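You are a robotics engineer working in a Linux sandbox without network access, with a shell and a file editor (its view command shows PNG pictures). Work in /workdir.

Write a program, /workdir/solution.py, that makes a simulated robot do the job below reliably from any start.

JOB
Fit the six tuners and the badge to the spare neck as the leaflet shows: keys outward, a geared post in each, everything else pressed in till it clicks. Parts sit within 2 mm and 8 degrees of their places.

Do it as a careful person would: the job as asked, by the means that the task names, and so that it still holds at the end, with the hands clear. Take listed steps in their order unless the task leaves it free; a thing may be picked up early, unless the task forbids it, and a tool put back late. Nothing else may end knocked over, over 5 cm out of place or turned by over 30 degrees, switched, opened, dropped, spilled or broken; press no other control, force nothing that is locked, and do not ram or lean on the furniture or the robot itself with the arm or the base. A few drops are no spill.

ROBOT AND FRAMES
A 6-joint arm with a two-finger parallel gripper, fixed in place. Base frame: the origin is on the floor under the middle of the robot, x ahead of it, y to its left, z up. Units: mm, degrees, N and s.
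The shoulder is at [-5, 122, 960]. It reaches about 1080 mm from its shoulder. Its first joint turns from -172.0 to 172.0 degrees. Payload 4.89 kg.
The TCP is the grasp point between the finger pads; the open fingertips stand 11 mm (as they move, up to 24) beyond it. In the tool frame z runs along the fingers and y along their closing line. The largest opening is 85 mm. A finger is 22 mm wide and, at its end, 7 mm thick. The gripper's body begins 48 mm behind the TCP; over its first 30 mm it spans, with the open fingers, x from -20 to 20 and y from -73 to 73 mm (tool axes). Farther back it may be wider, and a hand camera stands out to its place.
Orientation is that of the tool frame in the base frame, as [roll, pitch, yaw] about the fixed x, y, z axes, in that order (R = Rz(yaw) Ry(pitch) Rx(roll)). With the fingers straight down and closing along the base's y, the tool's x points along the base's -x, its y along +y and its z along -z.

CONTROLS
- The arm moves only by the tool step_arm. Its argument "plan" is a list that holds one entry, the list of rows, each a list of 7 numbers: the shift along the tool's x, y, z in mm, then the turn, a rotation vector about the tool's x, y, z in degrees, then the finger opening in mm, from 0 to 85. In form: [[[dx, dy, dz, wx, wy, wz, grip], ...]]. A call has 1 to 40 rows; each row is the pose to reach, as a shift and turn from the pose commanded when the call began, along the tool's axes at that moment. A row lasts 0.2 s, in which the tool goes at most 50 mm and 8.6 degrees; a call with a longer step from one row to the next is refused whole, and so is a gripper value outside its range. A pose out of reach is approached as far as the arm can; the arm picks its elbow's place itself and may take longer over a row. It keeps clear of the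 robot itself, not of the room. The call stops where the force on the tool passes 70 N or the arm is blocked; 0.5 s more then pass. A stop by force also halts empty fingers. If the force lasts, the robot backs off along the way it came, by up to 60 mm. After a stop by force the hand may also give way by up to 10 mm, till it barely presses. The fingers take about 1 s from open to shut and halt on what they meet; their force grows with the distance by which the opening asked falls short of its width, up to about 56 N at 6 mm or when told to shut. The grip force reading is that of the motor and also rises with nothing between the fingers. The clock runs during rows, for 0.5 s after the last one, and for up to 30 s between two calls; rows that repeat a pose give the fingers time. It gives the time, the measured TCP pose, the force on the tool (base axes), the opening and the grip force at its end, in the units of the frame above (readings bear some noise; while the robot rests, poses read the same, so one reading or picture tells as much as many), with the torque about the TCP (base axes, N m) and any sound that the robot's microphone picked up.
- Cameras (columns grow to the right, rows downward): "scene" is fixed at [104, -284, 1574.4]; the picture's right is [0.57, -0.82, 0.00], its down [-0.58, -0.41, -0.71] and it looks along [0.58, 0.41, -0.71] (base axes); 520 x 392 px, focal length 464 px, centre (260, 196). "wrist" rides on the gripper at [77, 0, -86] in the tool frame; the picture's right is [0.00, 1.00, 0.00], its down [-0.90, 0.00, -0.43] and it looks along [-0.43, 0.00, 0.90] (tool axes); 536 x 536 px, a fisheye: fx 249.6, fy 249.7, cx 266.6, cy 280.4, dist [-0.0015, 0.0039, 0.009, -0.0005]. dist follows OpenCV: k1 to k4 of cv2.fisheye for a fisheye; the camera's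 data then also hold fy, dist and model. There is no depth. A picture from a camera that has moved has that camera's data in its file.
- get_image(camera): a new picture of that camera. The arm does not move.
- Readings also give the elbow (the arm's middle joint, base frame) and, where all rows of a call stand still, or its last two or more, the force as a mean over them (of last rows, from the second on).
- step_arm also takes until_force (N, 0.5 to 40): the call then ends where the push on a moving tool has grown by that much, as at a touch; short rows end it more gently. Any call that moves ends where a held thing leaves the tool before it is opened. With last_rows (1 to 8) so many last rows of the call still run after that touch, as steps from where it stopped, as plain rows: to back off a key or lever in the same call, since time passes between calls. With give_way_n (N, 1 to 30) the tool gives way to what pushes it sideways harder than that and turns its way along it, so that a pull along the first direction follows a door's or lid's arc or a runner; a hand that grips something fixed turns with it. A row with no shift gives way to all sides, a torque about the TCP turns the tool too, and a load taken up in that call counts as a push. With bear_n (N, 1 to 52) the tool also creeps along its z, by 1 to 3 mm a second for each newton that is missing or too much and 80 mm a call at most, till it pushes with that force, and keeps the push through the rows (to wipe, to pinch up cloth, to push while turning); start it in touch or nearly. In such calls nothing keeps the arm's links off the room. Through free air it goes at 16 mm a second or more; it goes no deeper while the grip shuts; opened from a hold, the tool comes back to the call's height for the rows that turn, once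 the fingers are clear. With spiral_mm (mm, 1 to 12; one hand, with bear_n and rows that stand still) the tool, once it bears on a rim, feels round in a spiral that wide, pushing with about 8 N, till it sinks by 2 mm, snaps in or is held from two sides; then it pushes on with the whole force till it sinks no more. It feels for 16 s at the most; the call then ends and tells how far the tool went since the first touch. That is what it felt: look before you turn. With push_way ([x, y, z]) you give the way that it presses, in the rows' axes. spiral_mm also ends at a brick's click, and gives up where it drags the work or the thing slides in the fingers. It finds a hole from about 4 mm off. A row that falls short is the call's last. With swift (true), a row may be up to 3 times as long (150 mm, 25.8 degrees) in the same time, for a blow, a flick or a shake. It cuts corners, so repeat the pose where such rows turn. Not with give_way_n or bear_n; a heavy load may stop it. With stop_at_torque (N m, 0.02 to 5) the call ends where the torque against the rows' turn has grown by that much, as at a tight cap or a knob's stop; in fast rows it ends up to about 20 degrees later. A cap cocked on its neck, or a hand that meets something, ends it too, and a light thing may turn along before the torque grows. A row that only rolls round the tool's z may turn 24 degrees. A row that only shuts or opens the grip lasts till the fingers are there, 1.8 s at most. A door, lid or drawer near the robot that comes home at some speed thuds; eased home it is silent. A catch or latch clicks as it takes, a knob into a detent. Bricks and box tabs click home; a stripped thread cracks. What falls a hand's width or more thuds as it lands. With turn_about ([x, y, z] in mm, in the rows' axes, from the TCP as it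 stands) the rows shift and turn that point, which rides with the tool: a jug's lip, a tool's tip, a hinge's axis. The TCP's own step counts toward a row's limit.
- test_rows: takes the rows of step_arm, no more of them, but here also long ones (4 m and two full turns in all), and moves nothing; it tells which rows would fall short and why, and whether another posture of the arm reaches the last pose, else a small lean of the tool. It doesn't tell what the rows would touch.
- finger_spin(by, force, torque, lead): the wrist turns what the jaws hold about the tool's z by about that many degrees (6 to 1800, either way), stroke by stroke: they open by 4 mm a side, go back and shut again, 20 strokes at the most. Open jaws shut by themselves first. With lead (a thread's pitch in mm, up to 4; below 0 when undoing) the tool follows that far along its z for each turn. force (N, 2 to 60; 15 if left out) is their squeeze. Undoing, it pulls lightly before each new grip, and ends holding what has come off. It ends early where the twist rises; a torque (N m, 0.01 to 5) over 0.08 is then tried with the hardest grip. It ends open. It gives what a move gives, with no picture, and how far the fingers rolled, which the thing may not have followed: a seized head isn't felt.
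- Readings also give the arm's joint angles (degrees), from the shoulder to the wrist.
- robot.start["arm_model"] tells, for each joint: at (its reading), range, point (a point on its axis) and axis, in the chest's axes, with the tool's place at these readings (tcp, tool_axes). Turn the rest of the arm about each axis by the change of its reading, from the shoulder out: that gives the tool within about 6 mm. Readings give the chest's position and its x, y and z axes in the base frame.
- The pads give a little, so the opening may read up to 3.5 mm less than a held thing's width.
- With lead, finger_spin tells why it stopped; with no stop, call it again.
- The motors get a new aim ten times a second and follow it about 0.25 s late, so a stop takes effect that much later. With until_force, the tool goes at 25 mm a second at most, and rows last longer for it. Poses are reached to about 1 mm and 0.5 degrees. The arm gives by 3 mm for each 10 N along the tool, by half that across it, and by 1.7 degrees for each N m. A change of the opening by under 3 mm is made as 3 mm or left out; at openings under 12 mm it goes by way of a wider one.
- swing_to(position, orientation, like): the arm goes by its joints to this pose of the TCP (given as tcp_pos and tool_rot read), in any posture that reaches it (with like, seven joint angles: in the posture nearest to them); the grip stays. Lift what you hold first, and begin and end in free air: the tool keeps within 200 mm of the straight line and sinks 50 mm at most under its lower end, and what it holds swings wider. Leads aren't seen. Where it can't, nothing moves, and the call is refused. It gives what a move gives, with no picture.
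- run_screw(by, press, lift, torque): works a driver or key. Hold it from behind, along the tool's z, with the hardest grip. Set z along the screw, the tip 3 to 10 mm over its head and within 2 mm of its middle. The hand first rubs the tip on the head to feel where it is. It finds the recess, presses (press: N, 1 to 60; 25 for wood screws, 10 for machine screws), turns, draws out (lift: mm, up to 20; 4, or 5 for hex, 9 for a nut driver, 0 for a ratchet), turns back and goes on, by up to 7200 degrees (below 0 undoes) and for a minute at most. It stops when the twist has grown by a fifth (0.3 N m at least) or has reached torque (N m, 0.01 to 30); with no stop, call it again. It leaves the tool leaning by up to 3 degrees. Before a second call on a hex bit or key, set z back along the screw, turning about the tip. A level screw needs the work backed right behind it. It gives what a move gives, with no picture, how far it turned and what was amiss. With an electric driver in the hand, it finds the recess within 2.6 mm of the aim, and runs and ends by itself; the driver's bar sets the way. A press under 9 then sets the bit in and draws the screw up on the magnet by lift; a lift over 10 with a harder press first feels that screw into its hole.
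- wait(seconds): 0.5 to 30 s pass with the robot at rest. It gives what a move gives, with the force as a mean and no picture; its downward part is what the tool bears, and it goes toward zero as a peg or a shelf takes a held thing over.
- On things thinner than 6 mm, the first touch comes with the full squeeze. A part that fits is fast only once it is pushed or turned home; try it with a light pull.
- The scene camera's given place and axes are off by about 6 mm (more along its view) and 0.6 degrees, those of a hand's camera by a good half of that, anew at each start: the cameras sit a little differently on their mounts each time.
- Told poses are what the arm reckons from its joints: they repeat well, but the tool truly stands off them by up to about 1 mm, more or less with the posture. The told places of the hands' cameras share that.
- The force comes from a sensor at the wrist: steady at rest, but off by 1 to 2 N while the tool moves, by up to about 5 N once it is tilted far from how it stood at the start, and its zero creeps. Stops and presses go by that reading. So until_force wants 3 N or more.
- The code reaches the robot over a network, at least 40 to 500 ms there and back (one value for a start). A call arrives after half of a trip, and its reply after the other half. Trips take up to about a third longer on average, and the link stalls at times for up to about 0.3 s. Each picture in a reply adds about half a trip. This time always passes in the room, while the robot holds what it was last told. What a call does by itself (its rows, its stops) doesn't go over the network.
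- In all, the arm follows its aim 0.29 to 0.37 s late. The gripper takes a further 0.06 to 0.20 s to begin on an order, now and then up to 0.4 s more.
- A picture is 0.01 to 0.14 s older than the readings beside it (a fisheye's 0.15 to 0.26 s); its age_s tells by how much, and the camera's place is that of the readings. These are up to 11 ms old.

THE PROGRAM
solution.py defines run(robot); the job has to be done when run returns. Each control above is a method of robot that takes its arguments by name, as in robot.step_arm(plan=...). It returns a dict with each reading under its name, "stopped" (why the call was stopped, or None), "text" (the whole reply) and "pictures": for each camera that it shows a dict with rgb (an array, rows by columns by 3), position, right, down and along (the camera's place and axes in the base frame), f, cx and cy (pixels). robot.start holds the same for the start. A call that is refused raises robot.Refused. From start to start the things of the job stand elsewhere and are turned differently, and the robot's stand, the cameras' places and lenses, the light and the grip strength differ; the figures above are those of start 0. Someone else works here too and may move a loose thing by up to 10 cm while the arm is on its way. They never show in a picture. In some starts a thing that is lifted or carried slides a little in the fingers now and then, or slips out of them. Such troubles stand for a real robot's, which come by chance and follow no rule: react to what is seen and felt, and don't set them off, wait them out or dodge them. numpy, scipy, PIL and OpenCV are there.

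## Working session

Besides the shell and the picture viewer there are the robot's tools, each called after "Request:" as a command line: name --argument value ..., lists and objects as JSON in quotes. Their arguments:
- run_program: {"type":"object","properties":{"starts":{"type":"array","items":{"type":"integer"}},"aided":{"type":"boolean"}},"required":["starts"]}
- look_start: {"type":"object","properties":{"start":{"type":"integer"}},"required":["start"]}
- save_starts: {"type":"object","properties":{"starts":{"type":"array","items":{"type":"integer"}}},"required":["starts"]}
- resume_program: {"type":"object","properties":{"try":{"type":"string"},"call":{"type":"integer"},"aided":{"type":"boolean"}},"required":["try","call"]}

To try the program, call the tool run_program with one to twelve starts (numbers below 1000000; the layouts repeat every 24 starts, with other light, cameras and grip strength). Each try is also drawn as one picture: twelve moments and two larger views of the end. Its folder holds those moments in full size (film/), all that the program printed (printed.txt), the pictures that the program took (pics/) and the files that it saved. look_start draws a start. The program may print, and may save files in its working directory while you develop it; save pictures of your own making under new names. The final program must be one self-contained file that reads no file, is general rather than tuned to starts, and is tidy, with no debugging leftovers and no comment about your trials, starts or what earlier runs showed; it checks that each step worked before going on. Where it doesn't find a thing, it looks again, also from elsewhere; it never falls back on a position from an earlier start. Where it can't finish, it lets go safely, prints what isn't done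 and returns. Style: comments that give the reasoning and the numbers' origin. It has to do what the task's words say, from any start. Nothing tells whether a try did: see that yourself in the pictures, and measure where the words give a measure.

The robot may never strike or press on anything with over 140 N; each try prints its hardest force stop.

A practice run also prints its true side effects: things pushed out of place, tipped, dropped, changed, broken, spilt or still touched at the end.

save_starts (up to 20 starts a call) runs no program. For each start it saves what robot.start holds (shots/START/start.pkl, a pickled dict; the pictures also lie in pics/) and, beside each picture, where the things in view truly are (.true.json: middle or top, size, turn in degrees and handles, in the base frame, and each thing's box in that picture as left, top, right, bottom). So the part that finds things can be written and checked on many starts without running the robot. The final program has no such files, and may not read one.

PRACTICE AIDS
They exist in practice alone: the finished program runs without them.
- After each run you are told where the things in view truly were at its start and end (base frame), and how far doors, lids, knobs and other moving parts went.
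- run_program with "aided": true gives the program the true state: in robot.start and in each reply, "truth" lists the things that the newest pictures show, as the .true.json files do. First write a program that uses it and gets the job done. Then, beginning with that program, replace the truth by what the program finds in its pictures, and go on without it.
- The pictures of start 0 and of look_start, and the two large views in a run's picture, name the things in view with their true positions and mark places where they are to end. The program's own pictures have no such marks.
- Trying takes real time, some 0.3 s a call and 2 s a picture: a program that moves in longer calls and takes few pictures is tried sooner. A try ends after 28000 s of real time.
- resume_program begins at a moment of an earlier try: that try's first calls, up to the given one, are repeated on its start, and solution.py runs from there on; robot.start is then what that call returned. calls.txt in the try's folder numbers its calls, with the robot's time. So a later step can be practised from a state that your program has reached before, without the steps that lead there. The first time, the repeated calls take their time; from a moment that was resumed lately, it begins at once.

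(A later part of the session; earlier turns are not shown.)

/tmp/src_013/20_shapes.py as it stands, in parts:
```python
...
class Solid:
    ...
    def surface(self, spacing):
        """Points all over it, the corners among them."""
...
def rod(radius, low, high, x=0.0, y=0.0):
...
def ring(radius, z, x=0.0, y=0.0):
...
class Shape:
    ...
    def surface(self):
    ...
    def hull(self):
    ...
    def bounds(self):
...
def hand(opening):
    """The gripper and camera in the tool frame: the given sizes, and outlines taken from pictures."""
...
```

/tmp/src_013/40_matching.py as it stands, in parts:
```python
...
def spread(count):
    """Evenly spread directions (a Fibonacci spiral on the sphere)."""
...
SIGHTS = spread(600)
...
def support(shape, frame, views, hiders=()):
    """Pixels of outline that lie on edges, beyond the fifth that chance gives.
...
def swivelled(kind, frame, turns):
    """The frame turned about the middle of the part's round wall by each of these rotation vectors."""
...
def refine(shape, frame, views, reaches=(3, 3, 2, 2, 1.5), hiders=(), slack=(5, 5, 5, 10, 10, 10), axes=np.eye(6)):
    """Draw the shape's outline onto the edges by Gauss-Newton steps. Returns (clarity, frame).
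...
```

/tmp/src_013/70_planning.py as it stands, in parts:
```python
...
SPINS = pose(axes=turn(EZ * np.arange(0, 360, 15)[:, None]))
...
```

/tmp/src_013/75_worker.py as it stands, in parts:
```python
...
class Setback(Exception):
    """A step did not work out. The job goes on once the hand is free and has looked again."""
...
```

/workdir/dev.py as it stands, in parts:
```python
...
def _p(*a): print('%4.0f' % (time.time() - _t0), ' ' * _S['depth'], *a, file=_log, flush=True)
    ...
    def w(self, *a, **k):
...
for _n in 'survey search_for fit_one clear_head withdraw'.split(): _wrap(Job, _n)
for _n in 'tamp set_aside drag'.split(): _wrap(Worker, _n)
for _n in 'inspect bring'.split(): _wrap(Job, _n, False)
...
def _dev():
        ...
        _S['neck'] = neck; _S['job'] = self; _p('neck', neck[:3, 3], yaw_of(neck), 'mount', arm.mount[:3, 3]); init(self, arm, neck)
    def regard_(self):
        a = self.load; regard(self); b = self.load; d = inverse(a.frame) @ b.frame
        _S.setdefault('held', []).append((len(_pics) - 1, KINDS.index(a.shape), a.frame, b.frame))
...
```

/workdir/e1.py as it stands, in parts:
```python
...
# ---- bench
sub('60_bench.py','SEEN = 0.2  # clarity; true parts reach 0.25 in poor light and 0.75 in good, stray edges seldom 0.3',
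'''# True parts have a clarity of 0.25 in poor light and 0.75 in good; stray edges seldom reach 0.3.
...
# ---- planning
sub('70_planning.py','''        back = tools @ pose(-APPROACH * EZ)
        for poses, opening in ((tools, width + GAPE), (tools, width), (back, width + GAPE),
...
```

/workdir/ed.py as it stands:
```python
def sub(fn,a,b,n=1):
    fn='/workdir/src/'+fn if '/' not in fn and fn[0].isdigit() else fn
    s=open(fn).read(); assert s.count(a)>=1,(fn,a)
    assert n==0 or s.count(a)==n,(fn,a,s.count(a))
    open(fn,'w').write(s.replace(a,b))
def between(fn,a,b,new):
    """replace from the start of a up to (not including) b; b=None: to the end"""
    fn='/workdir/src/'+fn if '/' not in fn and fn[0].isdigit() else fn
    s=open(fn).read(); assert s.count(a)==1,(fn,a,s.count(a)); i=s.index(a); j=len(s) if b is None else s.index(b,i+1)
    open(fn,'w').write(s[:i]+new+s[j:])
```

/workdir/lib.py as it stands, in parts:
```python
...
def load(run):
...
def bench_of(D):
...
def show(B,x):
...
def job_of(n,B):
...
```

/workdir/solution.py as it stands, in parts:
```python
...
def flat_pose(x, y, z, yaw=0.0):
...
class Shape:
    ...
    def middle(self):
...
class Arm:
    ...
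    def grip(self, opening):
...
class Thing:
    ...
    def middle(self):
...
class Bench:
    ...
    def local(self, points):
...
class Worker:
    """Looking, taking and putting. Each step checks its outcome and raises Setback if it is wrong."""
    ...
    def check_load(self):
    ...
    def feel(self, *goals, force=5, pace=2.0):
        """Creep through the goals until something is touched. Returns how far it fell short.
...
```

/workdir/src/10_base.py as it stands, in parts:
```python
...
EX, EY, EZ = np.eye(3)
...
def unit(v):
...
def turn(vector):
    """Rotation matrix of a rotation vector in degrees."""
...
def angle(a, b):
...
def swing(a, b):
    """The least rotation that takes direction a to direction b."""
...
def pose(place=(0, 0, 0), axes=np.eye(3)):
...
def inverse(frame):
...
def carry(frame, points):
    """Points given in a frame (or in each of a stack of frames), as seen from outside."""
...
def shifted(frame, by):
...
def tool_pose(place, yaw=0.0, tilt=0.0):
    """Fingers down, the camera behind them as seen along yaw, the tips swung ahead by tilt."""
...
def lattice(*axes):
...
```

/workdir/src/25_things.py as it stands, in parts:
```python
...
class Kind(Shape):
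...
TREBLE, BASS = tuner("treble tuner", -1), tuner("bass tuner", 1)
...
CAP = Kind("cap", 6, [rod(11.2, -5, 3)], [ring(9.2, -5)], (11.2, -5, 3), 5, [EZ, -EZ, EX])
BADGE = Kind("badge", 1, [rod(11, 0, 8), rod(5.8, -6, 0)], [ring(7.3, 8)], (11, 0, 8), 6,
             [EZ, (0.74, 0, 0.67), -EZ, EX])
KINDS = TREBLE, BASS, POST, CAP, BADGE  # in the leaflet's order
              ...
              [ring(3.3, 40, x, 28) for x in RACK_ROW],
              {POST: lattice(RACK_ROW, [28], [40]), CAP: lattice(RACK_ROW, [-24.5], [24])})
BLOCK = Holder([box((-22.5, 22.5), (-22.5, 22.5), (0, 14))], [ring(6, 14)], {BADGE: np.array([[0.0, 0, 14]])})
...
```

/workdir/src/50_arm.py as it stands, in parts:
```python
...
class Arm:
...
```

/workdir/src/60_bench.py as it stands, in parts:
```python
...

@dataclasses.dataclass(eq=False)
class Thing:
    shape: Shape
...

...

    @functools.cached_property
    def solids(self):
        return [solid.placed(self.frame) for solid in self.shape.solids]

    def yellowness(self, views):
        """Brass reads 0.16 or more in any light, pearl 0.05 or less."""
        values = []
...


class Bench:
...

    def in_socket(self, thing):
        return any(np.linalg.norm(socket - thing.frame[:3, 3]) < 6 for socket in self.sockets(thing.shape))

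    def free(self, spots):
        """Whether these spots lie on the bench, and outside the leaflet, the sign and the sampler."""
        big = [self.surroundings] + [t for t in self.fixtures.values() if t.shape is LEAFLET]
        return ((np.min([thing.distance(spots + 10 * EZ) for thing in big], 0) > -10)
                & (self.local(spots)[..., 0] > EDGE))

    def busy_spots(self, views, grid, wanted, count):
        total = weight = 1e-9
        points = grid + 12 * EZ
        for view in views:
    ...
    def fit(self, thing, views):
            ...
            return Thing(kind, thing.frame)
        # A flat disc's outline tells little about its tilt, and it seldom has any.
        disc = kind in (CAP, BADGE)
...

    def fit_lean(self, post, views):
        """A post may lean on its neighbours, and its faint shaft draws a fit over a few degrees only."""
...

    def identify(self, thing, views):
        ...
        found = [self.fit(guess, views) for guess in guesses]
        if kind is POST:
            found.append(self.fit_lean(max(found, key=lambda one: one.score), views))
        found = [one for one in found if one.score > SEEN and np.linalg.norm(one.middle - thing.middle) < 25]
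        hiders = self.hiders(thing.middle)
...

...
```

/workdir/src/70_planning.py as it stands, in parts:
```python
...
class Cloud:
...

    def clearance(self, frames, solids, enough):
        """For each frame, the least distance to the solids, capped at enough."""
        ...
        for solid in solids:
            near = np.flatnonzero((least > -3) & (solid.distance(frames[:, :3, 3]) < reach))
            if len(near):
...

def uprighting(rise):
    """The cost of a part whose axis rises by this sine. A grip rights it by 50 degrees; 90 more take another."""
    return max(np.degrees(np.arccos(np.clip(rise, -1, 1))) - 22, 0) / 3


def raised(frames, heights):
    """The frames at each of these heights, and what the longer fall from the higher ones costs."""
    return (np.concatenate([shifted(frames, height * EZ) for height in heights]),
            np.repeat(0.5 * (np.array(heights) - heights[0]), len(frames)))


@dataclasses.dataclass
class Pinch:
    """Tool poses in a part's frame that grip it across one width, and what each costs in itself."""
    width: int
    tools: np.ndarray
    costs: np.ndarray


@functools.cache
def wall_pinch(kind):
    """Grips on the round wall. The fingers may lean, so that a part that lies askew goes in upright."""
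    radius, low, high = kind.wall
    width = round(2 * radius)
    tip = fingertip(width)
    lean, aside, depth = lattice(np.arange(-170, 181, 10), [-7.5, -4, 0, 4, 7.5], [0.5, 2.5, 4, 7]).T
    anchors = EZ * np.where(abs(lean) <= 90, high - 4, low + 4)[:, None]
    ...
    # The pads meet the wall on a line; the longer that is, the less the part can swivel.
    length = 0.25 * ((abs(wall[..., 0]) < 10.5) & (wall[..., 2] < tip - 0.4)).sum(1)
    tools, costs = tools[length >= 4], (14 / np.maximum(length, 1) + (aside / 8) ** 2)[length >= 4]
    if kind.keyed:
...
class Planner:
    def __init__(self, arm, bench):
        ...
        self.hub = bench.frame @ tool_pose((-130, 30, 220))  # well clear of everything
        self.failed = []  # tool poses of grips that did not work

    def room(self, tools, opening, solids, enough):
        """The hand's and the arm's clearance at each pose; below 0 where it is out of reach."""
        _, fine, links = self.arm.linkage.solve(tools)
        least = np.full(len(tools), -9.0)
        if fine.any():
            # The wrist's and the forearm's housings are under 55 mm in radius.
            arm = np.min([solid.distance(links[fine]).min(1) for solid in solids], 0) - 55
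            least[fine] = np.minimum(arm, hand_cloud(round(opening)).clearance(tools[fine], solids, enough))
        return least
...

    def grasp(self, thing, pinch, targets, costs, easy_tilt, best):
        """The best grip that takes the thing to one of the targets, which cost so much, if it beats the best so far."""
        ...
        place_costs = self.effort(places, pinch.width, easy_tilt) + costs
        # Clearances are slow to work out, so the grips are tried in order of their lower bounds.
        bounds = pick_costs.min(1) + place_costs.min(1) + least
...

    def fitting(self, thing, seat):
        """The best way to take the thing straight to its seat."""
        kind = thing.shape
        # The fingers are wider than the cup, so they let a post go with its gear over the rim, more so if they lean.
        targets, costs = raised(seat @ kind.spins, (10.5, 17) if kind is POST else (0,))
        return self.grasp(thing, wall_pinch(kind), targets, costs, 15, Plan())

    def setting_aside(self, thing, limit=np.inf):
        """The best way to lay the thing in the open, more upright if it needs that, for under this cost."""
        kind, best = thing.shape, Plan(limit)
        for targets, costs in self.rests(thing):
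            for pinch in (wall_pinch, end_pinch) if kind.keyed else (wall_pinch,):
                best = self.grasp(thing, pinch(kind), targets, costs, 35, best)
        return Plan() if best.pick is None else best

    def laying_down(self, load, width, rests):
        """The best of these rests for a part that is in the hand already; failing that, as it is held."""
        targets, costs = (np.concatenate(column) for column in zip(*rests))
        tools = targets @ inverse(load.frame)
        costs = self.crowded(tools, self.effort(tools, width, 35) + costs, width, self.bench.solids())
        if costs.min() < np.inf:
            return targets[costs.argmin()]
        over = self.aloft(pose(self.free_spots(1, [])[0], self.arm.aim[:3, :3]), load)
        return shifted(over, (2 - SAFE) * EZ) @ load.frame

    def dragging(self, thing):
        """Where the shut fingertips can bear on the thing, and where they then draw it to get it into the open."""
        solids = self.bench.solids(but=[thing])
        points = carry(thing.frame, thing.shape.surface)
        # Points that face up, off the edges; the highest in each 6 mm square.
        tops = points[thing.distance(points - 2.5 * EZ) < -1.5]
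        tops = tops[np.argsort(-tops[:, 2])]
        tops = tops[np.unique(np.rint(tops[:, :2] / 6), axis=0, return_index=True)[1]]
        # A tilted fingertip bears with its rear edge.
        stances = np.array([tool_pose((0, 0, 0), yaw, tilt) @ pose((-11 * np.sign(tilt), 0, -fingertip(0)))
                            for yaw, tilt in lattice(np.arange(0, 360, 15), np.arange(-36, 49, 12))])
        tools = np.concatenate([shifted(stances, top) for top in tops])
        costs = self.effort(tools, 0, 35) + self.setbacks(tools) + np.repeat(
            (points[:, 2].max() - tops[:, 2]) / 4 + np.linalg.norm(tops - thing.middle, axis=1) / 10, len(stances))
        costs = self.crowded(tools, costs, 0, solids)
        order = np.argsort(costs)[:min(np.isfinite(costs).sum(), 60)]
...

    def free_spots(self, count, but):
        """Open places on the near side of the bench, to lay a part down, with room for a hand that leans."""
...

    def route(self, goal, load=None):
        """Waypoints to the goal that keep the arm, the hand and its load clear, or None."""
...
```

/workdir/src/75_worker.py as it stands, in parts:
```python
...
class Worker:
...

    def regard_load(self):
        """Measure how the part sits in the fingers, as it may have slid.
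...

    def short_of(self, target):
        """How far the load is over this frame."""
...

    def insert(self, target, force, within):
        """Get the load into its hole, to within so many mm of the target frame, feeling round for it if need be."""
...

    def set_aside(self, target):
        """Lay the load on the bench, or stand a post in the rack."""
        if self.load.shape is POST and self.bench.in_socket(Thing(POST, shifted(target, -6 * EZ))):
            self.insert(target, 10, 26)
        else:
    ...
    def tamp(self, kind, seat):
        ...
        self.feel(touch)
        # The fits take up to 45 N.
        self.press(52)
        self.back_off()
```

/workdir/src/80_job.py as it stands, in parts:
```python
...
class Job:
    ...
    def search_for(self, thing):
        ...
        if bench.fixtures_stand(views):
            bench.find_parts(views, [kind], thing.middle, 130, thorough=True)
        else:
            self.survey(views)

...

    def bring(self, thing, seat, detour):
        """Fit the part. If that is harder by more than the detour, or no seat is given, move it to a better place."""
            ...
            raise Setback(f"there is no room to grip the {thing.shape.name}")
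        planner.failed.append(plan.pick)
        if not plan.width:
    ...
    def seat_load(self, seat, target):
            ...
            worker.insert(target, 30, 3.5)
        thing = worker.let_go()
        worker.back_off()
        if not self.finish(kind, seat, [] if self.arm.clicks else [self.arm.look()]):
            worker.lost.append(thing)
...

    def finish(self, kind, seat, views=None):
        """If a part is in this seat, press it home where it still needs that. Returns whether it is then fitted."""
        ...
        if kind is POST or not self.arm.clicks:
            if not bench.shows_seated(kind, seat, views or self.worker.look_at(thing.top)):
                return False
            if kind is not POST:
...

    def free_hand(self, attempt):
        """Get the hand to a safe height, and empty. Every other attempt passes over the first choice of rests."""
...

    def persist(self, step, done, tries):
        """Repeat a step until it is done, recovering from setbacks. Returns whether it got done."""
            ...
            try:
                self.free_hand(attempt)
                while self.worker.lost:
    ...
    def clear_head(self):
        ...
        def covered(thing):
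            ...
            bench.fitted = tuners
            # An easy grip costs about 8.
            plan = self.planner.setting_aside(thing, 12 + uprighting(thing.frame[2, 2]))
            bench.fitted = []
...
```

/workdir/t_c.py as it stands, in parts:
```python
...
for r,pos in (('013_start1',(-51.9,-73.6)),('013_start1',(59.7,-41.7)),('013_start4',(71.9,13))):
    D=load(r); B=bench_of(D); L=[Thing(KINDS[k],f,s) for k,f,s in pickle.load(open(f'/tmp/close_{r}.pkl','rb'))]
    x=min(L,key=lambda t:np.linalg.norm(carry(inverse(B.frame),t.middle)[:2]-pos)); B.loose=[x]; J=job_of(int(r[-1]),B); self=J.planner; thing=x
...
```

```bash
cd /workdir && export OMP_NUM_THREADS=1 && cat > t_x.py <<'EOF'
from lib import *
from scipy.spatial import cKDTree
K=BASS; G=lattice(*[np.arange(a,b,.5) for a,b in K.bounds.T]); ins=K.distance(G)<0; r=np.hypot(G[:,0],G[:,1])
print('solid',G[ins].mean(0),'hollow',G[ins&~((r<6.8)&(G[:,2]>5.7))&(r>3.2)].mean(0), 'surface',K.surface.mean(0))
U=spread(3000); nb=cKDTree(U).query(U,9)[1]
for name,K,com in (('solid',BASS,G[ins].mean(0)),('hollow',BASS,G[ins&~((r<6.8)&(G[:,2]>5.7))&(r>3.2)].mean(0)),('surf',BASS,BASS.surface.mean(0)),('badge',BADGE,BADGE.surface.mean(0))):
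    h=((com-K.hull)@U.T).max(0); nxt=nb[np.arange(len(U)),h[nb].argmin(1)]
    for _ in range(10): nxt=nxt[nxt]
    lab=(U[nxt]@K.ups.T).argmax(1); off=angle(U[nxt],K.ups[lab])
    if K is BASS: print(name,[(round(angle(u,EZ)),round((lab==k).mean(),2),'h%.1f'%((com-K.hull)@u).max(),round(np.median(off[lab==k])) if (lab==k).any() else None) for k,u in enumerate(K.ups)])
    if name=='hollow':
        for t in range(0,181,10):
            print('%3d'%t,' '.join('%3d'%angle(U[nxt[(U@(turn(EZ*a)@turn(EY*t)@EZ)).argmax()]],EZ) for a in range(0,360,20)))
    if name=='badge': print([(t,round(angle(U[nxt[(U@(turn(EY*t)@EZ)).argmax()]],EZ))) for t in range(0,181,10)])
EOF
python t_x.py
```

```text
solid [-4.2  8.4  5.2] hollow [-5.5 11.   4.6] surface [-4.4 11.1  4.2]
solid [(21, np.float64(0.06), 'h13.0', 7), (47, np.float64(0.19), 'h11.8', 1), (16, np.float64(0.08), 'h13.1', 2), (50, np.float64(0.09), 'h13.7', 1), (109, np.float64(0.16), 'h12.5', 2), (169, np.float64(0.3), 'h9.4', 2), (90, np.float64(0.11), 'h16.6', 1)]
hollow [(21, np.float64(0.07), 'h11.7', 7), (47, np.float64(0.23), 'h10.8', 1), (16, np.float64(0.09), 'h11.8', 2), (50, np.float64(0.09), 'h13.3', 9), (109, np.float64(0.16), 'h13.0', 15), (169, np.float64(0.3), 'h9.4', 6), (90, np.float64(0.06), 'h19.0', 1)]
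  0  18  18  18  18  18  18  18  18  18  18  18  18  18  18  18  18  18  18
 10  18  18  18  18  18  18  18  18  15  18  15  15  15  15  15  18  18  18
 20  26  26  26  26  26  18  18  18  15  15  15  15  15  15  15  18  18  26
 30  45  45  45  45  45  18  18  15  15  15  34  15  15  15  15  15  26  26
 40  45  45  45  45  45  45  18  15  15  42  42  34  15  15  15  18  26  26
 50  45  45  45  45  45  45  45  15  15  51  51  51  42  15  15  26  26  45
 60  45  45  45  45  45  45  45  15  51  51  51  65  51  15  15  26  45  45
 70  45  73  45  45  45  45  45  45  51  65  65  65  51  51  15  26  45  45
 80  73  82  82  45  89  89  89 124  65  75  89  89  89  51  15  45  45  73
 90  96  96  96  45  89  89  89 133  89  89  89 111 111 111 111  73  73  82
100  96  96 128 148  89  89  89 133 124 111 111 111 111 111 170  82  82  96
110 128 128 128 148  89  89  89 133 124 111 111 111 111 170 170 170 128  96
120 128 128 128 148 148 148 133 124 124 124 111 124 124 170 170 148 148 128
130 128 128 148 148 148 170 170 170 170 133 124 124 170 170 170 170 148 148
140 148 148 148 148 170 170 170 170 170 170 170 170 170 170 170 170 170 148
150 170 170 170 170 170 170 170 170 170 170 170 170 170 170 170 170 170 170
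160 170 170 170 170 170 170 170 170 170 170 170 170 170 170 170 170 170 170
170 170 170 170 170 170 170 170 170 170 170 170 170 170 170 170 170 170 170
180 170 170 170 170 170 170 170 170 170 170 170 170 170 170 170 170 170 170
surf [(21, np.float64(0.05), 'h11.7', 7), (47, np.float64(0.22), 'h11.3', 1), (16, np.float64(0.11), 'h11.4', 6), (50, np.float64(0.1), 'h12.2', 9), (109, np.float64(0.17), 'h12.1', 15), (169, np.float64(0.29), 'h9.8', 2), (90, np.float64(0.06), 'h19.3', 1)]
[(0, 1), (10, 1), (20, 1), (30, 1), (40, 48), (50, 48), (60, 48), (70, 48), (80, 89), (90, 89), (100, 89), (110, 90), (120, 179), (130, 179), (140, 179), (150, 179), (160, 179), (170, 179), (180, 179)]
```

```bash
cd /workdir && cp -r src /tmp/src_014 && cat > e2.py <<'EOF'
from ed import *
# ---- things
sub('25_things.py','''BADGE = Kind("badge", 1, [rod(11, 0, 8), rod(5.8, -6, 0)], [ring(7.3, 8)], (11, 0, 8), 6,
             [EZ, (0.74, 0, 0.67), -EZ, EX])''','''BADGE = Kind("badge", 1, [rod(11, 0, 6.3), rod(5.8, -6.7, 0)], [ring(7.3, 6.6)], (11, 0, 6.3), 7,
             [EZ, (0.79, 0, 0.61), -EZ, EX])''')
sub('25_things.py','''              {POST: lattice(RACK_ROW, [28], [40]), CAP: lattice(RACK_ROW, [-24.5], [24])})''',
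'''              {POST: lattice(RACK_ROW, [28], [40]), CAP: lattice(RACK_ROW, [-24.5], [24])},
              [rod(5, 11, 24, x, -24.5) for x in RACK_ROW])''')
# ---- bench
between('60_bench.py','    def in_socket(','    def free(','''    def in_socket(self, thing):
        """Whether it stands in a holder's socket, or in a seat."""
        places = self.sockets(thing.shape) + [seat[:3, 3] for seat in self.vacant(thing.shape)]
        return thing.frame[2, 2] > 0.9 and any(np.linalg.norm(place - thing.frame[:3, 3]) < 7 for place in places)

    def possible(self, thing):
        """Whether a part could be there: on the bench, and not sunk into anything but a socket."""
        points = carry(thing.frame, thing.shape.surface)
        sunk = max((other.distance(points) < -2).mean() for other in (self.neck, *self.fixtures.values()))
        return self.free(thing.middle) and (sunk < 0.1 or self.in_socket(thing))

''')
between('60_bench.py',"        # A flat disc's outline tells little","    def fit_lean(",'''        # The outline of a disc, or of a post whose shaft is sunk, tells little about a tilt, and they seldom have any.
        disc = kind in (CAP, BADGE)
        steady = disc or kind is POST and self.in_socket(thing)
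        score, frame = refine(kind, thing.frame, near, hiders=self.hiders(thing.middle),
                              slack=(4, 4, 0.4, 0.3, 0.3, 10) if steady else (4, 4, 2, 10, 10, 10))
        thing = Thing(kind, frame, score)
        if disc and (thing.yellowness(near) > 0.11) != (kind is CAP) or not self.possible(thing):
            thing.score = 0
        return thing

''')
sub('60_bench.py','''        if kind is POST:
            found.append(self.fit_lean(max(found, key=lambda one: one.score), views))
''','''        best = max(found, key=lambda one: one.score)
        if kind is POST and not self.in_socket(best):
            found.append(self.fit_lean(best, views))
''')
# ---- planning
sub('70_planning.py','near = np.flatnonzero((least > -3)','near = np.flatnonzero((least > 2 * GRAZE)')
between('70_planning.py','@functools.cache\ndef hand_cloud','@functools.cache\ndef part_cloud','''@functools.cache
def hand_cloud(opening, slim=0):
    return Cloud(*zip((shape.surface for shape in hand(opening)), (0, 2 - slim / 2, 5 - slim)))


''')
between('70_planning.py','def uprighting(rise):','def raised(','''def uprighting(rise):
    """The cost of a part whose axis rises by this sine. A grip rights it by 50 degrees; 90 more take another."""
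    return np.maximum(np.degrees(np.arccos(np.clip(rise, -1, 1))) - 22, 0) / 3


@functools.cache
def fates(kind):
    """What it costs to let a part go on the bench with each of SIGHTS pointing up."""
    # It rolls the way that lowers its centre of mass fastest; the mean of its surface is near that.
    levers, ups = kind.surface.mean(0) - kind.hull, SIGHTS
    for _ in range(600):
        heights = ups @ levers.T
        touching = np.exp((heights - heights.max(1, keepdims=True)) / 0.1)
        ups = unit(ups - 0.002 * touching @ levers / touching.sum(1, keepdims=True))
    fall = (SIGHTS @ levers.T).max(1) - heights.max(1)
    # The part may be 13 degrees off in the fingers.
    alike = SIGHTS @ SIGHTS.T > np.cos(np.radians(13))
    return alike @ uprighting(ups[:, 2]) / alike.sum(1) + fall / 2


''')
between('70_planning.py','def raised(','@dataclasses.dataclass\nclass Pinch','''def raised(frames, heights, grips):
    """For each grip, the tool poses that hold the part at these heights over the frames, and what the fall costs."""
    targets = np.concatenate([shifted(frames, height * EZ) for height in heights])
    costs = np.repeat(0.5 * (np.array(heights) - heights[0]), len(frames))
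    return targets @ grips[:, None], np.tile(costs, (len(grips), 1))


''')
sub('70_planning.py','[0.5, 2.5, 4, 7]).T','[0.5, 2.5, 4, 5.5, 7]).T')
sub('70_planning.py','(wall[..., 2] < tip - 0.4)).sum(1)','(wall[..., 2] < tip - 0.5)).sum(1)')
sub('70_planning.py','(14 / np.maximum(length, 1) +','(22 / np.maximum(length, 1) +')
sub('70_planning.py','''        self.failed = []  # tool poses of grips that did not work
''','''        self.failed = []  # tool poses of grips that did not work
        self.slim = 0     # how much is taken off the generous outlines of the gripper's body and the arm
''')
sub('70_planning.py','least = np.full(len(tools), -9.0)','least = np.full(len(tools), 2 * GRAZE)')
sub('70_planning.py','''for solid in solids], 0) - 55
            least[fine] = np.minimum(arm, hand_cloud(round(opening)).clearance(tools[fine], solids, enough))''',
'''for solid in solids], 0) - 55 + self.slim
            cloud = hand_cloud(round(opening), self.slim)
            least[fine] = np.minimum(arm, cloud.clearance(tools[fine], solids, enough))''')
between('70_planning.py','    def grasp(self','        # Clearances are slow','''    def grasp(self, thing, pinch, placings, easy_tilt, best):
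        """The best way to grip the thing and let it go again, if it beats the best so far.

        For each grip, placings gives the tool poses in which the part may be let go, and their costs.
        """
        solids, spins = self.bench.solids(but=[thing]), thing.shape.spins
        picks = thing.frame @ spins @ pinch.tools[:, None]
        pick_costs = self.effort(picks, pinch.width, 35) + self.setbacks(picks) + pinch.costs[:, None]
        least = 2 * crowding(7)
        usable = pick_costs.min(1) + least < best.cost
        picks, pick_costs = picks[usable], pick_costs[usable]
        places, place_costs = placings(pinch.tools[usable])
        place_costs += self.effort(places, pinch.width, easy_tilt)
''')
between('70_planning.py','    def fitting(self','    def dragging(','''    def fitting(self, thing, seat):
        """The best way to take the thing straight to its seat."""
        kind = thing.shape
        # The fingers are wider than the cup, so they let a post go with its gear over the rim, more so if they lean.
        # The badge is thin; they may meet the head once its stem is well in.
        heights = {POST: (10.5, 17), BADGE: (2.5,)}.get(kind, (0,))
        return self.grasp(thing, wall_pinch(kind), functools.partial(raised, seat @ kind.spins, heights), 15, Plan())

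    def setting_aside(self, thing, limit=np.inf):
        """The best way to lay the thing in the open, more upright if it needs that, for under this cost."""
        bench, kind, best = self.bench, thing.shape, Plan(limit)
        holes = [hole for hole in bench.sockets(POST) if all(one.distance(hole + 4 * EZ) > 12 for one in bench.loose)]
        if kind is POST and holes:
            frames = (pose(np.array(holes))[:, None] @ SPINS[::2]).reshape(-1, 4, 4)
            best = self.grasp(thing, wall_pinch(kind), functools.partial(raised, frames, [6]), 35, best)
        spots = self.free_spots([thing])
        for pinch in [wall_pinch(kind)] + ([end_pinch(kind)] if kind.keyed else []):
            best = self.grasp(thing, pinch, functools.partial(self.releases, kind, spots, pinch.width), 35, best)
        return Plan() if best.pick is None else best

    def releases(self, kind, spots, width, grips):
        """For each grip, the tool poses at these spots from which the part settles best, and their costs."""
        tilts = np.arange(-42, 63, 4)
        stances = np.array([tool_pose((0, 0, 0), 0, tilt) for tilt in tilts])
        ups = np.einsum("gij,tj->gti", grips[:, :3, :3], stances[:, 2, :3])
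        # The TCP's height as the part touches the bench, and as the hand comes within 2 mm of it.
        resting = (ups * grips[:, None, :3, 3]).sum(2) - (ups @ kind.hull.T).min(2)
        heights = np.maximum(resting, 2 - hand_cloud(gaping(width), self.slim).lowest(stances))
        costs = fates(kind)[(ups @ SIGHTS.T).argmax(2)] + (heights - resting) / 2
        chosen = np.argsort(costs + (tilts / 35) ** 2)[:, :4:3]
        heights, costs = (np.take_along_axis(values, chosen, 1) for values in (heights, costs))
        stands = (pose(spots)[:, None] @ SPINS[::2]).reshape(-1, 4, 4)
        tools = stands @ shifted(stances[chosen], heights[..., None] * EZ)[:, :, None]
        # The next grip comes from the part's upper side, and there is most room for the hand toward the robot.
        away = (tools @ inverse(grips)[:, None, None])[..., :3, :3] @ kind.ups[0] @ self.bench.frame[:3, 0]
        count = 2 * len(stands)
        return tools.reshape(-1, count, 4, 4), (costs[..., None] + 8 * np.maximum(away + 0.2, 0)).reshape(-1, count)

    def laying_down(self, load, width):
        """The frame in which to let go of a part that is in the hand already."""
        (tools,), (costs,) = self.releases(load.shape, self.free_spots([]), width, inverse(load.frame)[None])
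        costs += self.effort(tools, width, 35)
        return tools[np.lexsort([costs, self.crowded(tools, costs, width, self.bench.solids())])[0]] @ load.frame

''')
sub('70_planning.py','''    def clearance(self, frames''','''    def lowest(self, frames):
        return (carry(frames, self.points.reshape(-1, 3))[..., 2] - np.repeat(self.margins, self.points.shape[1])).min(1)

    def clearance(self, frames''')
between('70_planning.py','    def free_spots(','    def route(','''    def free_spots(self, but):
        """Three open places on the near side of the bench, to lay a part down, with room for a hand that leans."""
        spots = carry(self.bench.frame, lattice(np.arange(-215, -70, 10), np.arange(-130, 520, 10), [0]))
        far = np.maximum(np.linalg.norm(spots - self.arm.linkage.base, axis=1) - 850, 0)
        merit, chosen = self.openness(spots, self.bench.solids(but), 85) - far / 3, []
        while len(chosen) < 3 and (not chosen or merit.max() > 40):
            chosen.append(spots[merit.argmax()])
            merit[np.linalg.norm(spots - chosen[-1], axis=1) < 100] = -np.inf
        return np.array(chosen)

''')
sub('70_planning.py','"""Three open places','"""Up to three open places')
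# ---- worker
between('75_worker.py','    def regard_load(self):','    def short_of(','''    def regard_load(self, doubtful):
        """Measure how the part sits in the fingers, as it may have slid or swivelled.

        Shifts along the line of sight hardly show. The pads let it turn about their closing line and its own axis.
        """
        kind, frame = self.load.shape, self.load.frame
        view, tool = self.arm.look(), self.arm.tool
        sight = unit((self.load.middle - self.arm.mount[:3, 3]) * (1, 0, 1))
        axes = block_diag(*(tool[:3, :3] @ np.array([np.cross(EY, way), EY, way]).T for way in (sight, frame[:3, 2])))
        # A post's faint shaft misleads a wide search, so that waits until there is doubt.
        slips = lattice([0, -3, 3, -6, 6], [0, -8, 8, -16, 16])[:None if doubtful or kind is not POST else 1]
        fits = [refine(kind, shifted(tool @ swivelled(kind, frame, swivel * EY), slide * axes[:3, 0]), [view],
                       slack=(3, 0.1, 0.5, 0.1, 2 if kind.keyed else 0.5, 5), axes=axes)[1] for slide, swivel in slips]
        # A slip has to fit clearly better than none, the more so the plainer the part's outline is.
        merits = np.array([support(kind, fit, [view]) for fit in fits])
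        merits[0] += (0.1 if kind.keyed else 0.6) * abs(merits[0])
        self.load = Thing(kind, between_pads(kind, inverse(tool) @ fits[merits.argmax()]), self.load.score)

''')
between('75_worker.py','    def insert(self','    def set_aside(','''    def twist(self, target):
        """Turn a tuner to and fro under a light push until its pin, which allows 1.5 degrees, drops into its hole."""
        pivot = pose((self.arm.tool @ self.load.frame)[:3, 3])
        for by in (2.5, -5, 7.5, -10):
            if not 2.7 < self.short_of(target) < 7.5:
                return
            turns = pose(axes=turn(EZ * by * np.minimum(np.arange(1, 10) / 6, 1)[:, None]))
            self.press(8, pivot @ turns @ inverse(pivot) @ self.arm.aim)

    def insert(self, target, within):
        """Get the load into its hole, to within so many mm of the target frame, feeling round for it if need be."""
        for again in (False, True):
            self.hover(target)
            self.regard_load(again)
            self.lower(target)
            # A harder push on the rim would swivel the part in the fingers.
            if self.short_of(target) > min(within, 3):
                self.press(10, spiral_mm=5 if again else 3)
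            if self.load.shape.keyed:
                self.twist(target)
            if self.arm.clicks or self.short_of(target) < within:
                return
            self.back_off()
            if not self.load:
                break
        raise Setback("the part does not go in")

''')
sub('75_worker.py','''self.bench.in_socket(Thing(POST, shifted(target, -6 * EZ))):
            self.insert(target, 10, 26)''','''self.bench.in_socket(Thing(POST, target)):
            self.insert(target, 26)''')
sub('75_worker.py','''        # The fits take up to 45 N.
        self.press(52)
''','''        # The fits take up to 45 N, and the push takes a second to build up.
        self.press(52, [self.arm.aim] * 10)
''')
# ---- job
between('80_job.py','    def bring(self','        planner.failed.append','''    def plan(self, thing, seat, detour):
        """The plans to fit the part, and to move it to a better place, with the detour's cost added to that."""
        planner = self.planner
        # In a tight corner, the outlines of the hand and the arm are drawn ever closer.
        for planner.slim in (0, 4, 8, 12):
            fitting = Plan() if seat is None else planner.fitting(thing, seat)
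            moving = planner.setting_aside(thing, fitting.cost - detour)
            if min(fitting.cost - detour, moving.cost) > 30:
                moving = min(moving, planner.dragging(thing), key=lambda plan: plan.cost)
            moving.cost += detour
            if min(fitting.cost, moving.cost) < np.inf:
                return fitting, moving
        raise Setback(f"there is no room to grip the {thing.shape.name}")

    def bring(self, thing, seat, detour):
        """Fit the part. If that is harder by more than the detour, or no seat is given, move it to a better place."""
        worker, planner = self.worker, self.planner
        fitting, moving = self.plan(thing, seat, detour)
        plan = moving if moving.cost < fitting.cost else fitting
''')
between('80_job.py','        if kind is POST:\n            # With 9','        thing = worker.let_go()','''        # With 9 of its shaft's 36 mm in the bore, a post drops home by itself. A click is due 2 mm short of the seat.
        worker.insert(target, (27 if kind is POST else 3.5) - (target - seat)[2, 3])
        if kind is not POST and not self.arm.clicks:
            worker.press(30)  # what a grip can push without sliding
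''')
sub('80_job.py','if not self.finish(kind, seat, [] if self.arm.clicks else [self.arm.look()]):','if not self.finish(kind, seat, overhead=True):')
sub('80_job.py','def finish(self, kind, seat, views=None):','def finish(self, kind, seat, overhead=False):')
sub('80_job.py','''            if not bench.shows_seated(kind, seat, views or self.worker.look_at(thing.top)):
''','''            if not (overhead and bench.shows_seated(kind, seat, [self.arm.look()])
                    or bench.shows_seated(kind, seat, self.worker.look_at(thing.top))):
''')
between('80_job.py','    def free_hand(','    def persist(','''    def free_hand(self):
        """Get the hand to a safe height, and empty."""
        worker = self.worker
        worker.back_off()
        if worker.load:
            worker.set_aside(self.planner.laying_down(worker.load, worker.width))

''')
sub('80_job.py','self.free_hand(attempt)','self.free_hand()')
sub('80_job.py','''            bench.find_parts(views, [kind], thing.middle, 130, thorough=True)
''','''            bench.find_parts(views, [kind], thing.middle, 130, thorough=True)
            bench.admit([bench.fit(thing, views)])
''')
sub('80_job.py','''            # An easy grip costs about 8.
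            plan = self.planner.setting_aside(thing, 12 +''','''            # An easy grip costs about 8.
            plan = self.planner.setting_aside(thing, 13 +''')
sub('./dev.py','''    def regard_(self):
        a = self.load; regard(self);''','''    def regard_(self, *A):
        a = self.load; regard(self, *A);''')
sub('./dev.py',"for _n in 'tamp set_aside drag'.split()","for _n in 'tamp drag'.split()")
EOF
python e2.py; cat > t_b.py <<'EOF'
from lib import *
def settle(kind,f):
    levers=kind.surface.mean(0)-kind.hull; u=u0=f[2,:3]
    for _ in range(600):
        h=levers@u; w=np.exp((h-h.max())/.1); u=unit(u-.002*w@levers/w.sum())
    R=f[:3,:3]@swing(u,u0); m=carry(f,kind.middle); g=pose(m-R@kind.middle,R); return g
r=sys.argv[1]; D=load(r); B=bench_of(D)
B.loose=[Thing(KINDS[k],f,s) for k,f,s in pickle.load(open(f'/tmp/close_{r}.pkl','rb'))]; J=job_of(int(r[-1]),B); Pl=J.planner
for x in list(B.loose):
    k=x.shape
    if x.frame[2,2]>.9 and len(sys.argv)<3: continue
    J.bench.fitted=[] if k.keyed else [Thing(kind, B.frame @ seat) for kind in (TREBLE, BASS) for seat in seats(kind)]
    keep=J.bench.loose; J.bench.loose=[t for t in keep if t is not x and t.shape is k][:2]+[x]; o=show(B,x).replace(' tuner',''); t0=time.time()
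    for n in range(5):
        try: p,a=J.plan(x,B.frame@seats(k)[0],10)
        except Setback: o+=' STUCK'; break
        b=a if a.cost<p.cost else p
        o+=f" {'fit' if b is p else 'aside' if b.width else 'drag'}(%.0f w%d t%.0f/%.0f%s)"%(b.cost,b.width,angle(b.pick[:3,2],-EZ),angle((b.target@inverse(x.frame)@b.pick)[:3,2],-EZ),' slim' if Pl.slim else '')
        if b is p: break
        y=Thing(k,b.target)
        if b.width:
            if J.bench.in_socket(y): y=Thing(k,shifted(b.target,-6*EZ))
            else: o+=' rel%.0f h%.0f'%(angle(b.target[:3,2],EZ),Pl.height(b.target,k)); g=settle(k,b.target); y=Thing(k,shifted(g,-EZ*Pl.height(g,k)))
        J.bench.loose[-1]=x=y; o+=f'->{carry(inverse(B.frame),x.middle).round()[:2]} {angle(x.frame[:3,2],EZ):.0f}'
    J.bench.loose=keep; print(o,'%.0fs'%(time.time()-t0),flush=True)
EOF
export OMP_NUM_THREADS=1 OPENBLAS_NUM_THREADS=1 && (timeout 500 python t_b.py 013_start1 > /tmp/tb1.txt 2>&1 & timeout 500 python t_b.py 013_start4 > /tmp/tb4.txt 2>&1; wait); cat /tmp/tb1.txt /tmp/tb4.txt | sed 's/  */ /g' | cut -c1-260
```

```text
<post [-178.5 386.1 6.2] tilt 85 key 50 s0.46> fit(26 w13 t35/50) 2s
<post [-51.9 -73.6 5.6] tilt 86 key -142 s0.54> drag(73 w0 t48/48)->[ -91. -112.] 86 aside(37 w13 t4/6) rel84 h0->[-165. -113.] 85 aside(38 w13 t5/6) rel84 h0->[-165. -113.] 85 aside(38 w13 t5/6) rel84 h-0->[-165. -113.] 84 aside(38 w13 t6/6) rel84 h0->[-165. 
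<post [-107.7 -23.7 5.7] tilt 84 key -69 s0.54> aside(40 w13 t16/6) rel84 h0->[-165. -113.] 85 aside(38 w13 t8/6) rel84 h0->[-165. -113.] 85 aside(38 w13 t8/6) rel84 h0->[-165. -113.] 85 aside(38 w13 t8/6) rel84 h0->[-165. -113.] 85 aside(38 w13 t8/6) rel84 h0
<treble [-133. -94. 11.7] tilt 170 key -177 s0.61> aside(53 w18 t39/46) rel94 h-0->[-152. 531.] 48 aside(20 w18 t23/38) rel32 h-0->[ -74. -139.] 13 fit(8 w18 t13/0) 9s
<bass [-106.1 472.2 12.3] tilt 46 key 49 s0.56> fit(11 w18 t36/10) 3s
<bass [164.3 228.1 10.3] tilt 108 key 81 s0.52> aside(47 w56 t27/10) rel125 h0->[ -76. -118.] 109 aside(27 w56 t20/30) rel60 h0->[-181. 425.] 46 fit(12 w18 t30/20) 3s
<bass [-58.8 213.1 12.2] tilt 47 key -150 s0.62> aside(36 w56 t16/42) rel18 h0->[-170. 433.] 15 fit(8 w18 t15/0) 1s
<post [-126.8 3.9 6. ] tilt 90 key 161 s0.46> fit(23 w13 t50/40) 1s
<post [-131.6 418.6 12.3] tilt 105 key 92 s0.49> fit(28 w13 t55/50) 1s
<post [129.9 230.3 5.2] tilt 85 key -164 s0.54> drag(64 w0 t36/36)->[ 82. 258.] 85 aside(29 w13 t25/60)->[-196. -162.] 0 fit(8 w13 t0/0) 7s
<post [71.9 13. 5.4] tilt 85 key -25 s0.47> aside(80 w13 t5/2 slim) rel82 h0->[-132. 417.] 85 aside(29 w13 t25/60)->[-111. -169.] 0 fit(8 w13 t0/0) 12s
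<post [ 71. 187.8 4.9] tilt 85 key 80 s0.56> drag(61 w0 t0/0)->[ 89. 218.] 85 fit(29 w13 t35/50) 4s
<treble [ 77.2 260.8 11.9] tilt 47 key -103 s0.53> fit(10 w18 t37/10) 3s
<treble [ 92.1 -37.5 12.2] tilt 47 key 153 s0.63> fit(20 w18 t14/40) 0s
<bass [ 36.4 -115.9 9.5] tilt 109 key -99 s0.46> drag(72 w0 t12/12)->[ 67. -133.] 109 aside(48 w56 t11/10) rel110 h0->[-150. 436.] 110 aside(26 w56 t35/38) rel37 h0->[-149. 451.] 45 fit(12 w18 t28/20) 7s
<treble [-110.5 435.6 11.7] tilt 109 key 82 s0.36> aside(25 w56 t34/38) rel37 h0->[-152. 449.] 45 fit(14 w18 t16/30) 1s
<bass [-73.6 59.5 11.7] tilt 45 key 87 s0.53> fit(10 w18 t36/10) 0s
<cap [ 73.7 159.6 4.2] tilt 180 key 90 s0.63> aside(74 w22 t0/2) rel178 h-0->[-145. 439.] 180 aside(54 w22 t40/42) rel98 h3->[-156. 459.] 90 aside(20 w22 t10/22) rel58 h0->[-149. 447.] 0 fit(11 w22 t0/0) 7s
<cap [-112.7 -105.5 11.1] tilt 90 key -24 s0.39> aside(21 w22 t10/22) rel58 h0->[-149. 447.] 0 fit(11 w22 t0/0) 4s
<cap [121.8 55.5 3.9] tilt 180 key 90 s0.59> aside(74 w22 t0/6) rel174 h0->[-144. 441.] 180 aside(54 w22 t40/42) rel98 h3->[-156. 459.] 90 aside(20 w22 t10/22) rel58 h0->[-149. 447.] 0 fit(11 w22 t0/0) 8s
```

```bash
cd /workdir && cat > e3.py <<'EOF'
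from ed import *
sub('70_planning.py','''        spots = self.free_spots([thing])
        for pinch in [wall_pinch(kind)] + ([end_pinch(kind)] if kind.keyed else []):
            best = self.grasp(thing, pinch, functools.partial(self.releases, kind, spots, pinch.width), 35, best)
''','''        # A part that has room already gains little from being moved, unless it ends more upright.
        roomy = self.openness(thing.middle[None], bench.solids(but=[thing]), OPEN)[0] >= OPEN
        outcomes = fates(kind) + 20 * (roomy & (fates(kind) > uprighting(thing.frame[2, 2]) - 3))
        spots = self.free_spots([thing])
        for pinch in [wall_pinch(kind)] + ([end_pinch(kind)] if kind.keyed else []):
            placings = functools.partial(self.releases, kind, outcomes, spots, pinch.width)
            best = self.grasp(thing, pinch, placings, 35, best)
''')
sub('70_planning.py','def releases(self, kind, spots, width, grips):','def releases(self, kind, outcomes, spots, width, grips):')
sub('70_planning.py','costs = fates(kind)[(ups','costs = outcomes[(ups')
sub('70_planning.py','''        count = 2 * len(stands)
        return tools.reshape(-1, count, 4, 4), (costs[..., None] + 8 * np.maximum(away + 0.2, 0)).reshape(-1, count)
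''','''        cramped = (WIDE_OPEN - self.openness(stands[:, :3, 3], self.bench.solids(), WIDE_OPEN)) / 8
        costs = costs[..., None] + 8 * np.maximum(away + 0.2, 0) + cramped
        return tools.reshape(-1, 2 * len(stands), 4, 4), costs.reshape(-1, 2 * len(stands))
''')
sub('70_planning.py','''        cramped = (WIDE_OPEN - self.openness(stands[:, :3, 3], self.bench.solids(), WIDE_OPEN)) / 8
        costs = costs[..., None] + 8 * np.maximum(away + 0.2, 0) + cramped
''','''        costs = costs[..., None] + 8 * np.maximum(away + 0.2, 0) + np.repeat(spots[:, 3], len(SPINS[::2]))
''')
sub('70_planning.py','stands = (pose(spots)[:, None]','stands = (pose(spots[:, :3])[:, None]')
sub('70_planning.py','''        (tools,), (costs,) = self.releases(load.shape, self.free_spots([]), width, inverse(load.frame)[None])
''','''        kind, grips = load.shape, inverse(load.frame)[None]
        (tools,), (costs,) = self.releases(kind, fates(kind), self.free_spots([]), width, grips)
''')
between('70_planning.py','    def free_spots(','    def route(','''    def free_spots(self, but):
        """Three open places to lay a part down, as rows of x, y, z and cost. A hand that leans wants 85 mm of room."""
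        spots = carry(self.bench.frame, lattice(np.arange(-215, -70, 10), np.arange(-130, 520, 10), [0]))
        far = np.maximum(np.linalg.norm(spots - self.arm.linkage.base, axis=1) - 850, 0)
        costs, chosen = (85 - self.openness(spots, self.bench.solids(but), 85) + far / 3) / 6, []
        for _ in range(3):
            chosen.append(np.r_[spots[costs.argmin()], costs.min()])
            costs[np.linalg.norm(spots - chosen[-1][:3], axis=1) < 100] = np.inf
        return np.array(chosen) - (0, 0, 0, chosen[0][3])

''')
EOF
python e3.py; export OMP_NUM_THREADS=1 OPENBLAS_NUM_THREADS=1 && (timeout 500 python t_b.py 013_start1 > /tmp/tb1.txt 2>&1 & timeout 500 python t_b.py 013_start4 > /tmp/tb4.txt 2>&1; wait); cat /tmp/tb1.txt /tmp/tb4.txt | sed 's/  */ /g' | cut -c1-260 | grep "aside\|STUCK\|rror"
cat > dev_slip.py <<'EOF'

# ======== DEV: injected troubles
def _inject():
    take, regard = Worker.take, Worker.regard_load; rng = {}
    def R(self): return rng.setdefault(0, np.random.default_rng(int(self.bench.frame[0, 3] * 100)))
    def take_(self, thing, plan):
        take(self, thing, plan); r = R(self); key = (thing.shape.name, len(self.bench.fitted))
        if key not in rng and r.random() < P_SLIP:
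            rng[key] = 1
            goal = self.arm.aim @ pose(axes=turn(EY * r.uniform(-35, 10)))
            goal = shifted(self.planner.aloft(goal, self.load), -r.uniform(5, 22) * EZ)
            if self.planner.room(goal[None], 40, self.bench.solids(), 10)[0] > 3 and self.bench.local(goal[:3, 3])[0] > -190: self.feel(goal, pace=5)
            if self.bench.local(self.arm.tool[:3, 3])[0] > -190:
                _p('INJECTED slip'); self.arm.grip(min(self.width + 14, 85)); self.arm.grip(0); self.check_load()
    def regard_(self, *a):
        regard(self, *a); r = R(self)
        if self.load.shape.keyed and r.random() < P_YAW:
            y = r.choice([-4, -3, 3, 4]); _p('INJECTED yaw', y); self.load = Thing(self.load.shape, self.load.frame @ flat_pose(0, 0, 0, y), self.load.score)
    Worker.take, Worker.regard_load = take_, regard_
P_SLIP, P_YAW = 0.6, 0.5
_inject()
EOF
cat src/*.py dev.py dev_slip.py > solution.py
```

```text
<post [-51.9 -73.6 5.6] tilt 86 key -142 s0.54> drag(73 w0 t48/48)->[ -91. -112.] 86 aside(37 w13 t4/6) rel84 h0->[-125. 453.] 84 aside(58 w13 t6/6) rel84 h0->[-125. 453.] 84 aside(58 w13 t6/6) rel84 h0->[-125. 453.] 85 aside(58 w13 t5/6) rel84 h0->[-125. 453.
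<post [-107.7 -23.7 5.7] tilt 84 key -69 s0.54> aside(40 w13 t16/14) rel86 h0->[-127. 456.] 85 aside(58 w13 t5/6) rel84 h0->[-125. 453.] 84 aside(58 w13 t6/6) rel84 h-0->[-125. 453.] 87 aside(58 w13 t3/6) rel84 h-0->[-125. 453.] 85 aside(58 w13 t5/6) rel84 h-0
<treble [-133. -94. 11.7] tilt 170 key -177 s0.61> aside(54 w18 t39/46) rel94 h-0->[-152. 531.] 48 aside(21 w18 t23/38) rel32 h-0->[-200. 409.] 13 fit(8 w18 t13/0) 9s
<bass [164.3 228.1 10.3] tilt 108 key 81 s0.52> aside(47 w56 t27/10) rel125 h0->[-177. 421.] 109 aside(27 w56 t49/26) rel34 h0->[-187. 429.] 45 fit(12 w18 t28/20) 4s
<bass [-58.8 213.1 12.2] tilt 47 key -150 s0.62> aside(36 w56 t16/42) rel18 h0->[-170. 433.] 15 fit(8 w18 t15/0) 2s
<post [129.9 230.3 5.2] tilt 85 key -164 s0.54> drag(64 w0 t36/36)->[ 82. 258.] 85 aside(29 w13 t25/60)->[-196. -162.] 0 fit(8 w13 t0/0) 6s
<post [71.9 13. 5.4] tilt 85 key -25 s0.47> aside(80 w13 t5/2 slim) rel82 h0->[-132. 417.] 85 aside(29 w13 t25/60)->[-111. -169.] 0 fit(8 w13 t0/0) 8s
<bass [ 36.4 -115.9 9.5] tilt 109 key -99 s0.46> drag(72 w0 t12/12)->[ 67. -133.] 109 aside(48 w56 t11/10) rel110 h0->[-150. 436.] 110 aside(26 w56 t35/38) rel37 h0->[-149. 451.] 45 fit(12 w18 t28/20) 10s
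<treble [-110.5 435.6 11.7] tilt 109 key 82 s0.36> aside(25 w56 t34/38) rel37 h0->[-152. 449.] 45 fit(14 w18 t16/30) 2s
<cap [ 73.7 159.6 4.2] tilt 180 key 90 s0.63> aside(74 w22 t0/2) rel178 h-0->[-145. 439.] 180 aside(54 w22 t40/42) rel98 h3->[-156. 459.] 90 aside(20 w22 t10/22) rel58 h0->[-149. 447.] 0 fit(11 w22 t0/0) 9s
<cap [-112.7 -105.5 11.1] tilt 90 key -24 s0.39> aside(21 w22 t10/22) rel58 h0->[-149. 447.] 0 fit(11 w22 t0/0) 3s
<cap [121.8 55.5 3.9] tilt 180 key 90 s0.59> aside(74 w22 t0/6) rel174 h0->[-144. 441.] 180 aside(54 w22 t40/42) rel98 h3->[-156. 459.] 90 aside(20 w22 t10/22) rel58 h0->[-149. 447.] 0 fit(11 w22 t0/0) 7s
```

```bash
cd /workdir && cat > e4.py <<'EOF'
from ed import *
between('70_planning.py','def wall_pinch(kind):','    radius, low, high = kind.wall','''def wall_pinch(kind, spin=0):
    """Grips on the round wall. The fingers may lean, so that a part that lies askew goes in upright."""
''')
sub('70_planning.py','''    tools, costs = tools[length >= 4], (22 / np.maximum(length, 1) + (aside / 8) ** 2)[length >= 4]
''','''    tools = flat_pose(0, 0, 0, spin) @ tools[length >= 4]
    costs = (22 / np.maximum(length, 1) + (aside / 8) ** 2)[length >= 4]
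''')
sub('70_planning.py','''@functools.cache
def end_pinch(kind):''','''def level_pinch(thing):
    """The wall pinch, with its steps round the part so placed that one has both fingertips equally low."""
    x, y, z = thing.frame[2, :3]
    return wall_pinch(thing.shape, round(np.degrees(np.arctan2(y, x)) % 15) if abs(z) < 0.99 else 0)


@functools.cache
def end_pinch(kind):''')
sub('70_planning.py','self.grasp(thing, wall_pinch(kind),','self.grasp(thing, level_pinch(thing),',2)
sub('70_planning.py','for pinch in [wall_pinch(kind)] +','for pinch in [level_pinch(thing)] +')
EOF
python e4.py; export OMP_NUM_THREADS=1 OPENBLAS_NUM_THREADS=1 && (timeout 500 python t_b.py 013_start1 > /tmp/tb1.txt 2>&1 & timeout 500 python t_b.py 013_start4 > /tmp/tb4.txt 2>&1; wait); cat /tmp/tb1.txt /tmp/tb4.txt | sed 's/  */ /g' | cut -c1-200 | grep "post\|STUCK\|rror"; cat src/*.py dev.py dev_slip.py > solution.py
```

```text
<post [-178.5 386.1 6.2] tilt 85 key 50 s0.46> fit(26 w13 t35/50) 2s
<post [-51.9 -73.6 5.6] tilt 86 key -142 s0.54> drag(73 w0 t48/48)->[ -91. -112.] 86 aside(37 w13 t4/6) rel84 h0->[-125. 453.] 84 aside(58 w13 t6/6) rel84 h0->[-125. 453.] 84 aside(58 w13 t6/6) rel84 
<post [-107.7 -23.7 5.7] tilt 84 key -69 s0.54> aside(39 w13 t16/22) rel78 h-0->[-129. 459.] 85 aside(58 w13 t5/6) rel84 h0->[-125. 453.] 84 aside(58 w13 t6/6) rel84 h-0->[-125. 453.] 85 aside(58 w13 
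<post [-126.8 3.9 6. ] tilt 90 key 161 s0.46> fit(23 w13 t50/40) 1s
<post [-131.6 418.6 12.3] tilt 105 key 92 s0.49> fit(28 w13 t55/50) 1s
<post [129.9 230.3 5.2] tilt 85 key -164 s0.54> drag(64 w0 t36/36)->[ 82. 258.] 85 aside(29 w13 t25/60)->[-196. -162.] 0 fit(8 w13 t0/0) 4s
<post [71.9 13. 5.4] tilt 85 key -25 s0.47> aside(80 w13 t5/2 slim) rel82 h-0->[-132. 463.] 85 fit(23 w13 t45/40) 4s
<post [ 71. 187.8 4.9] tilt 85 key 80 s0.56> drag(61 w0 t0/0)->[ 89. 218.] 85 fit(29 w13 t35/50) 3s
```

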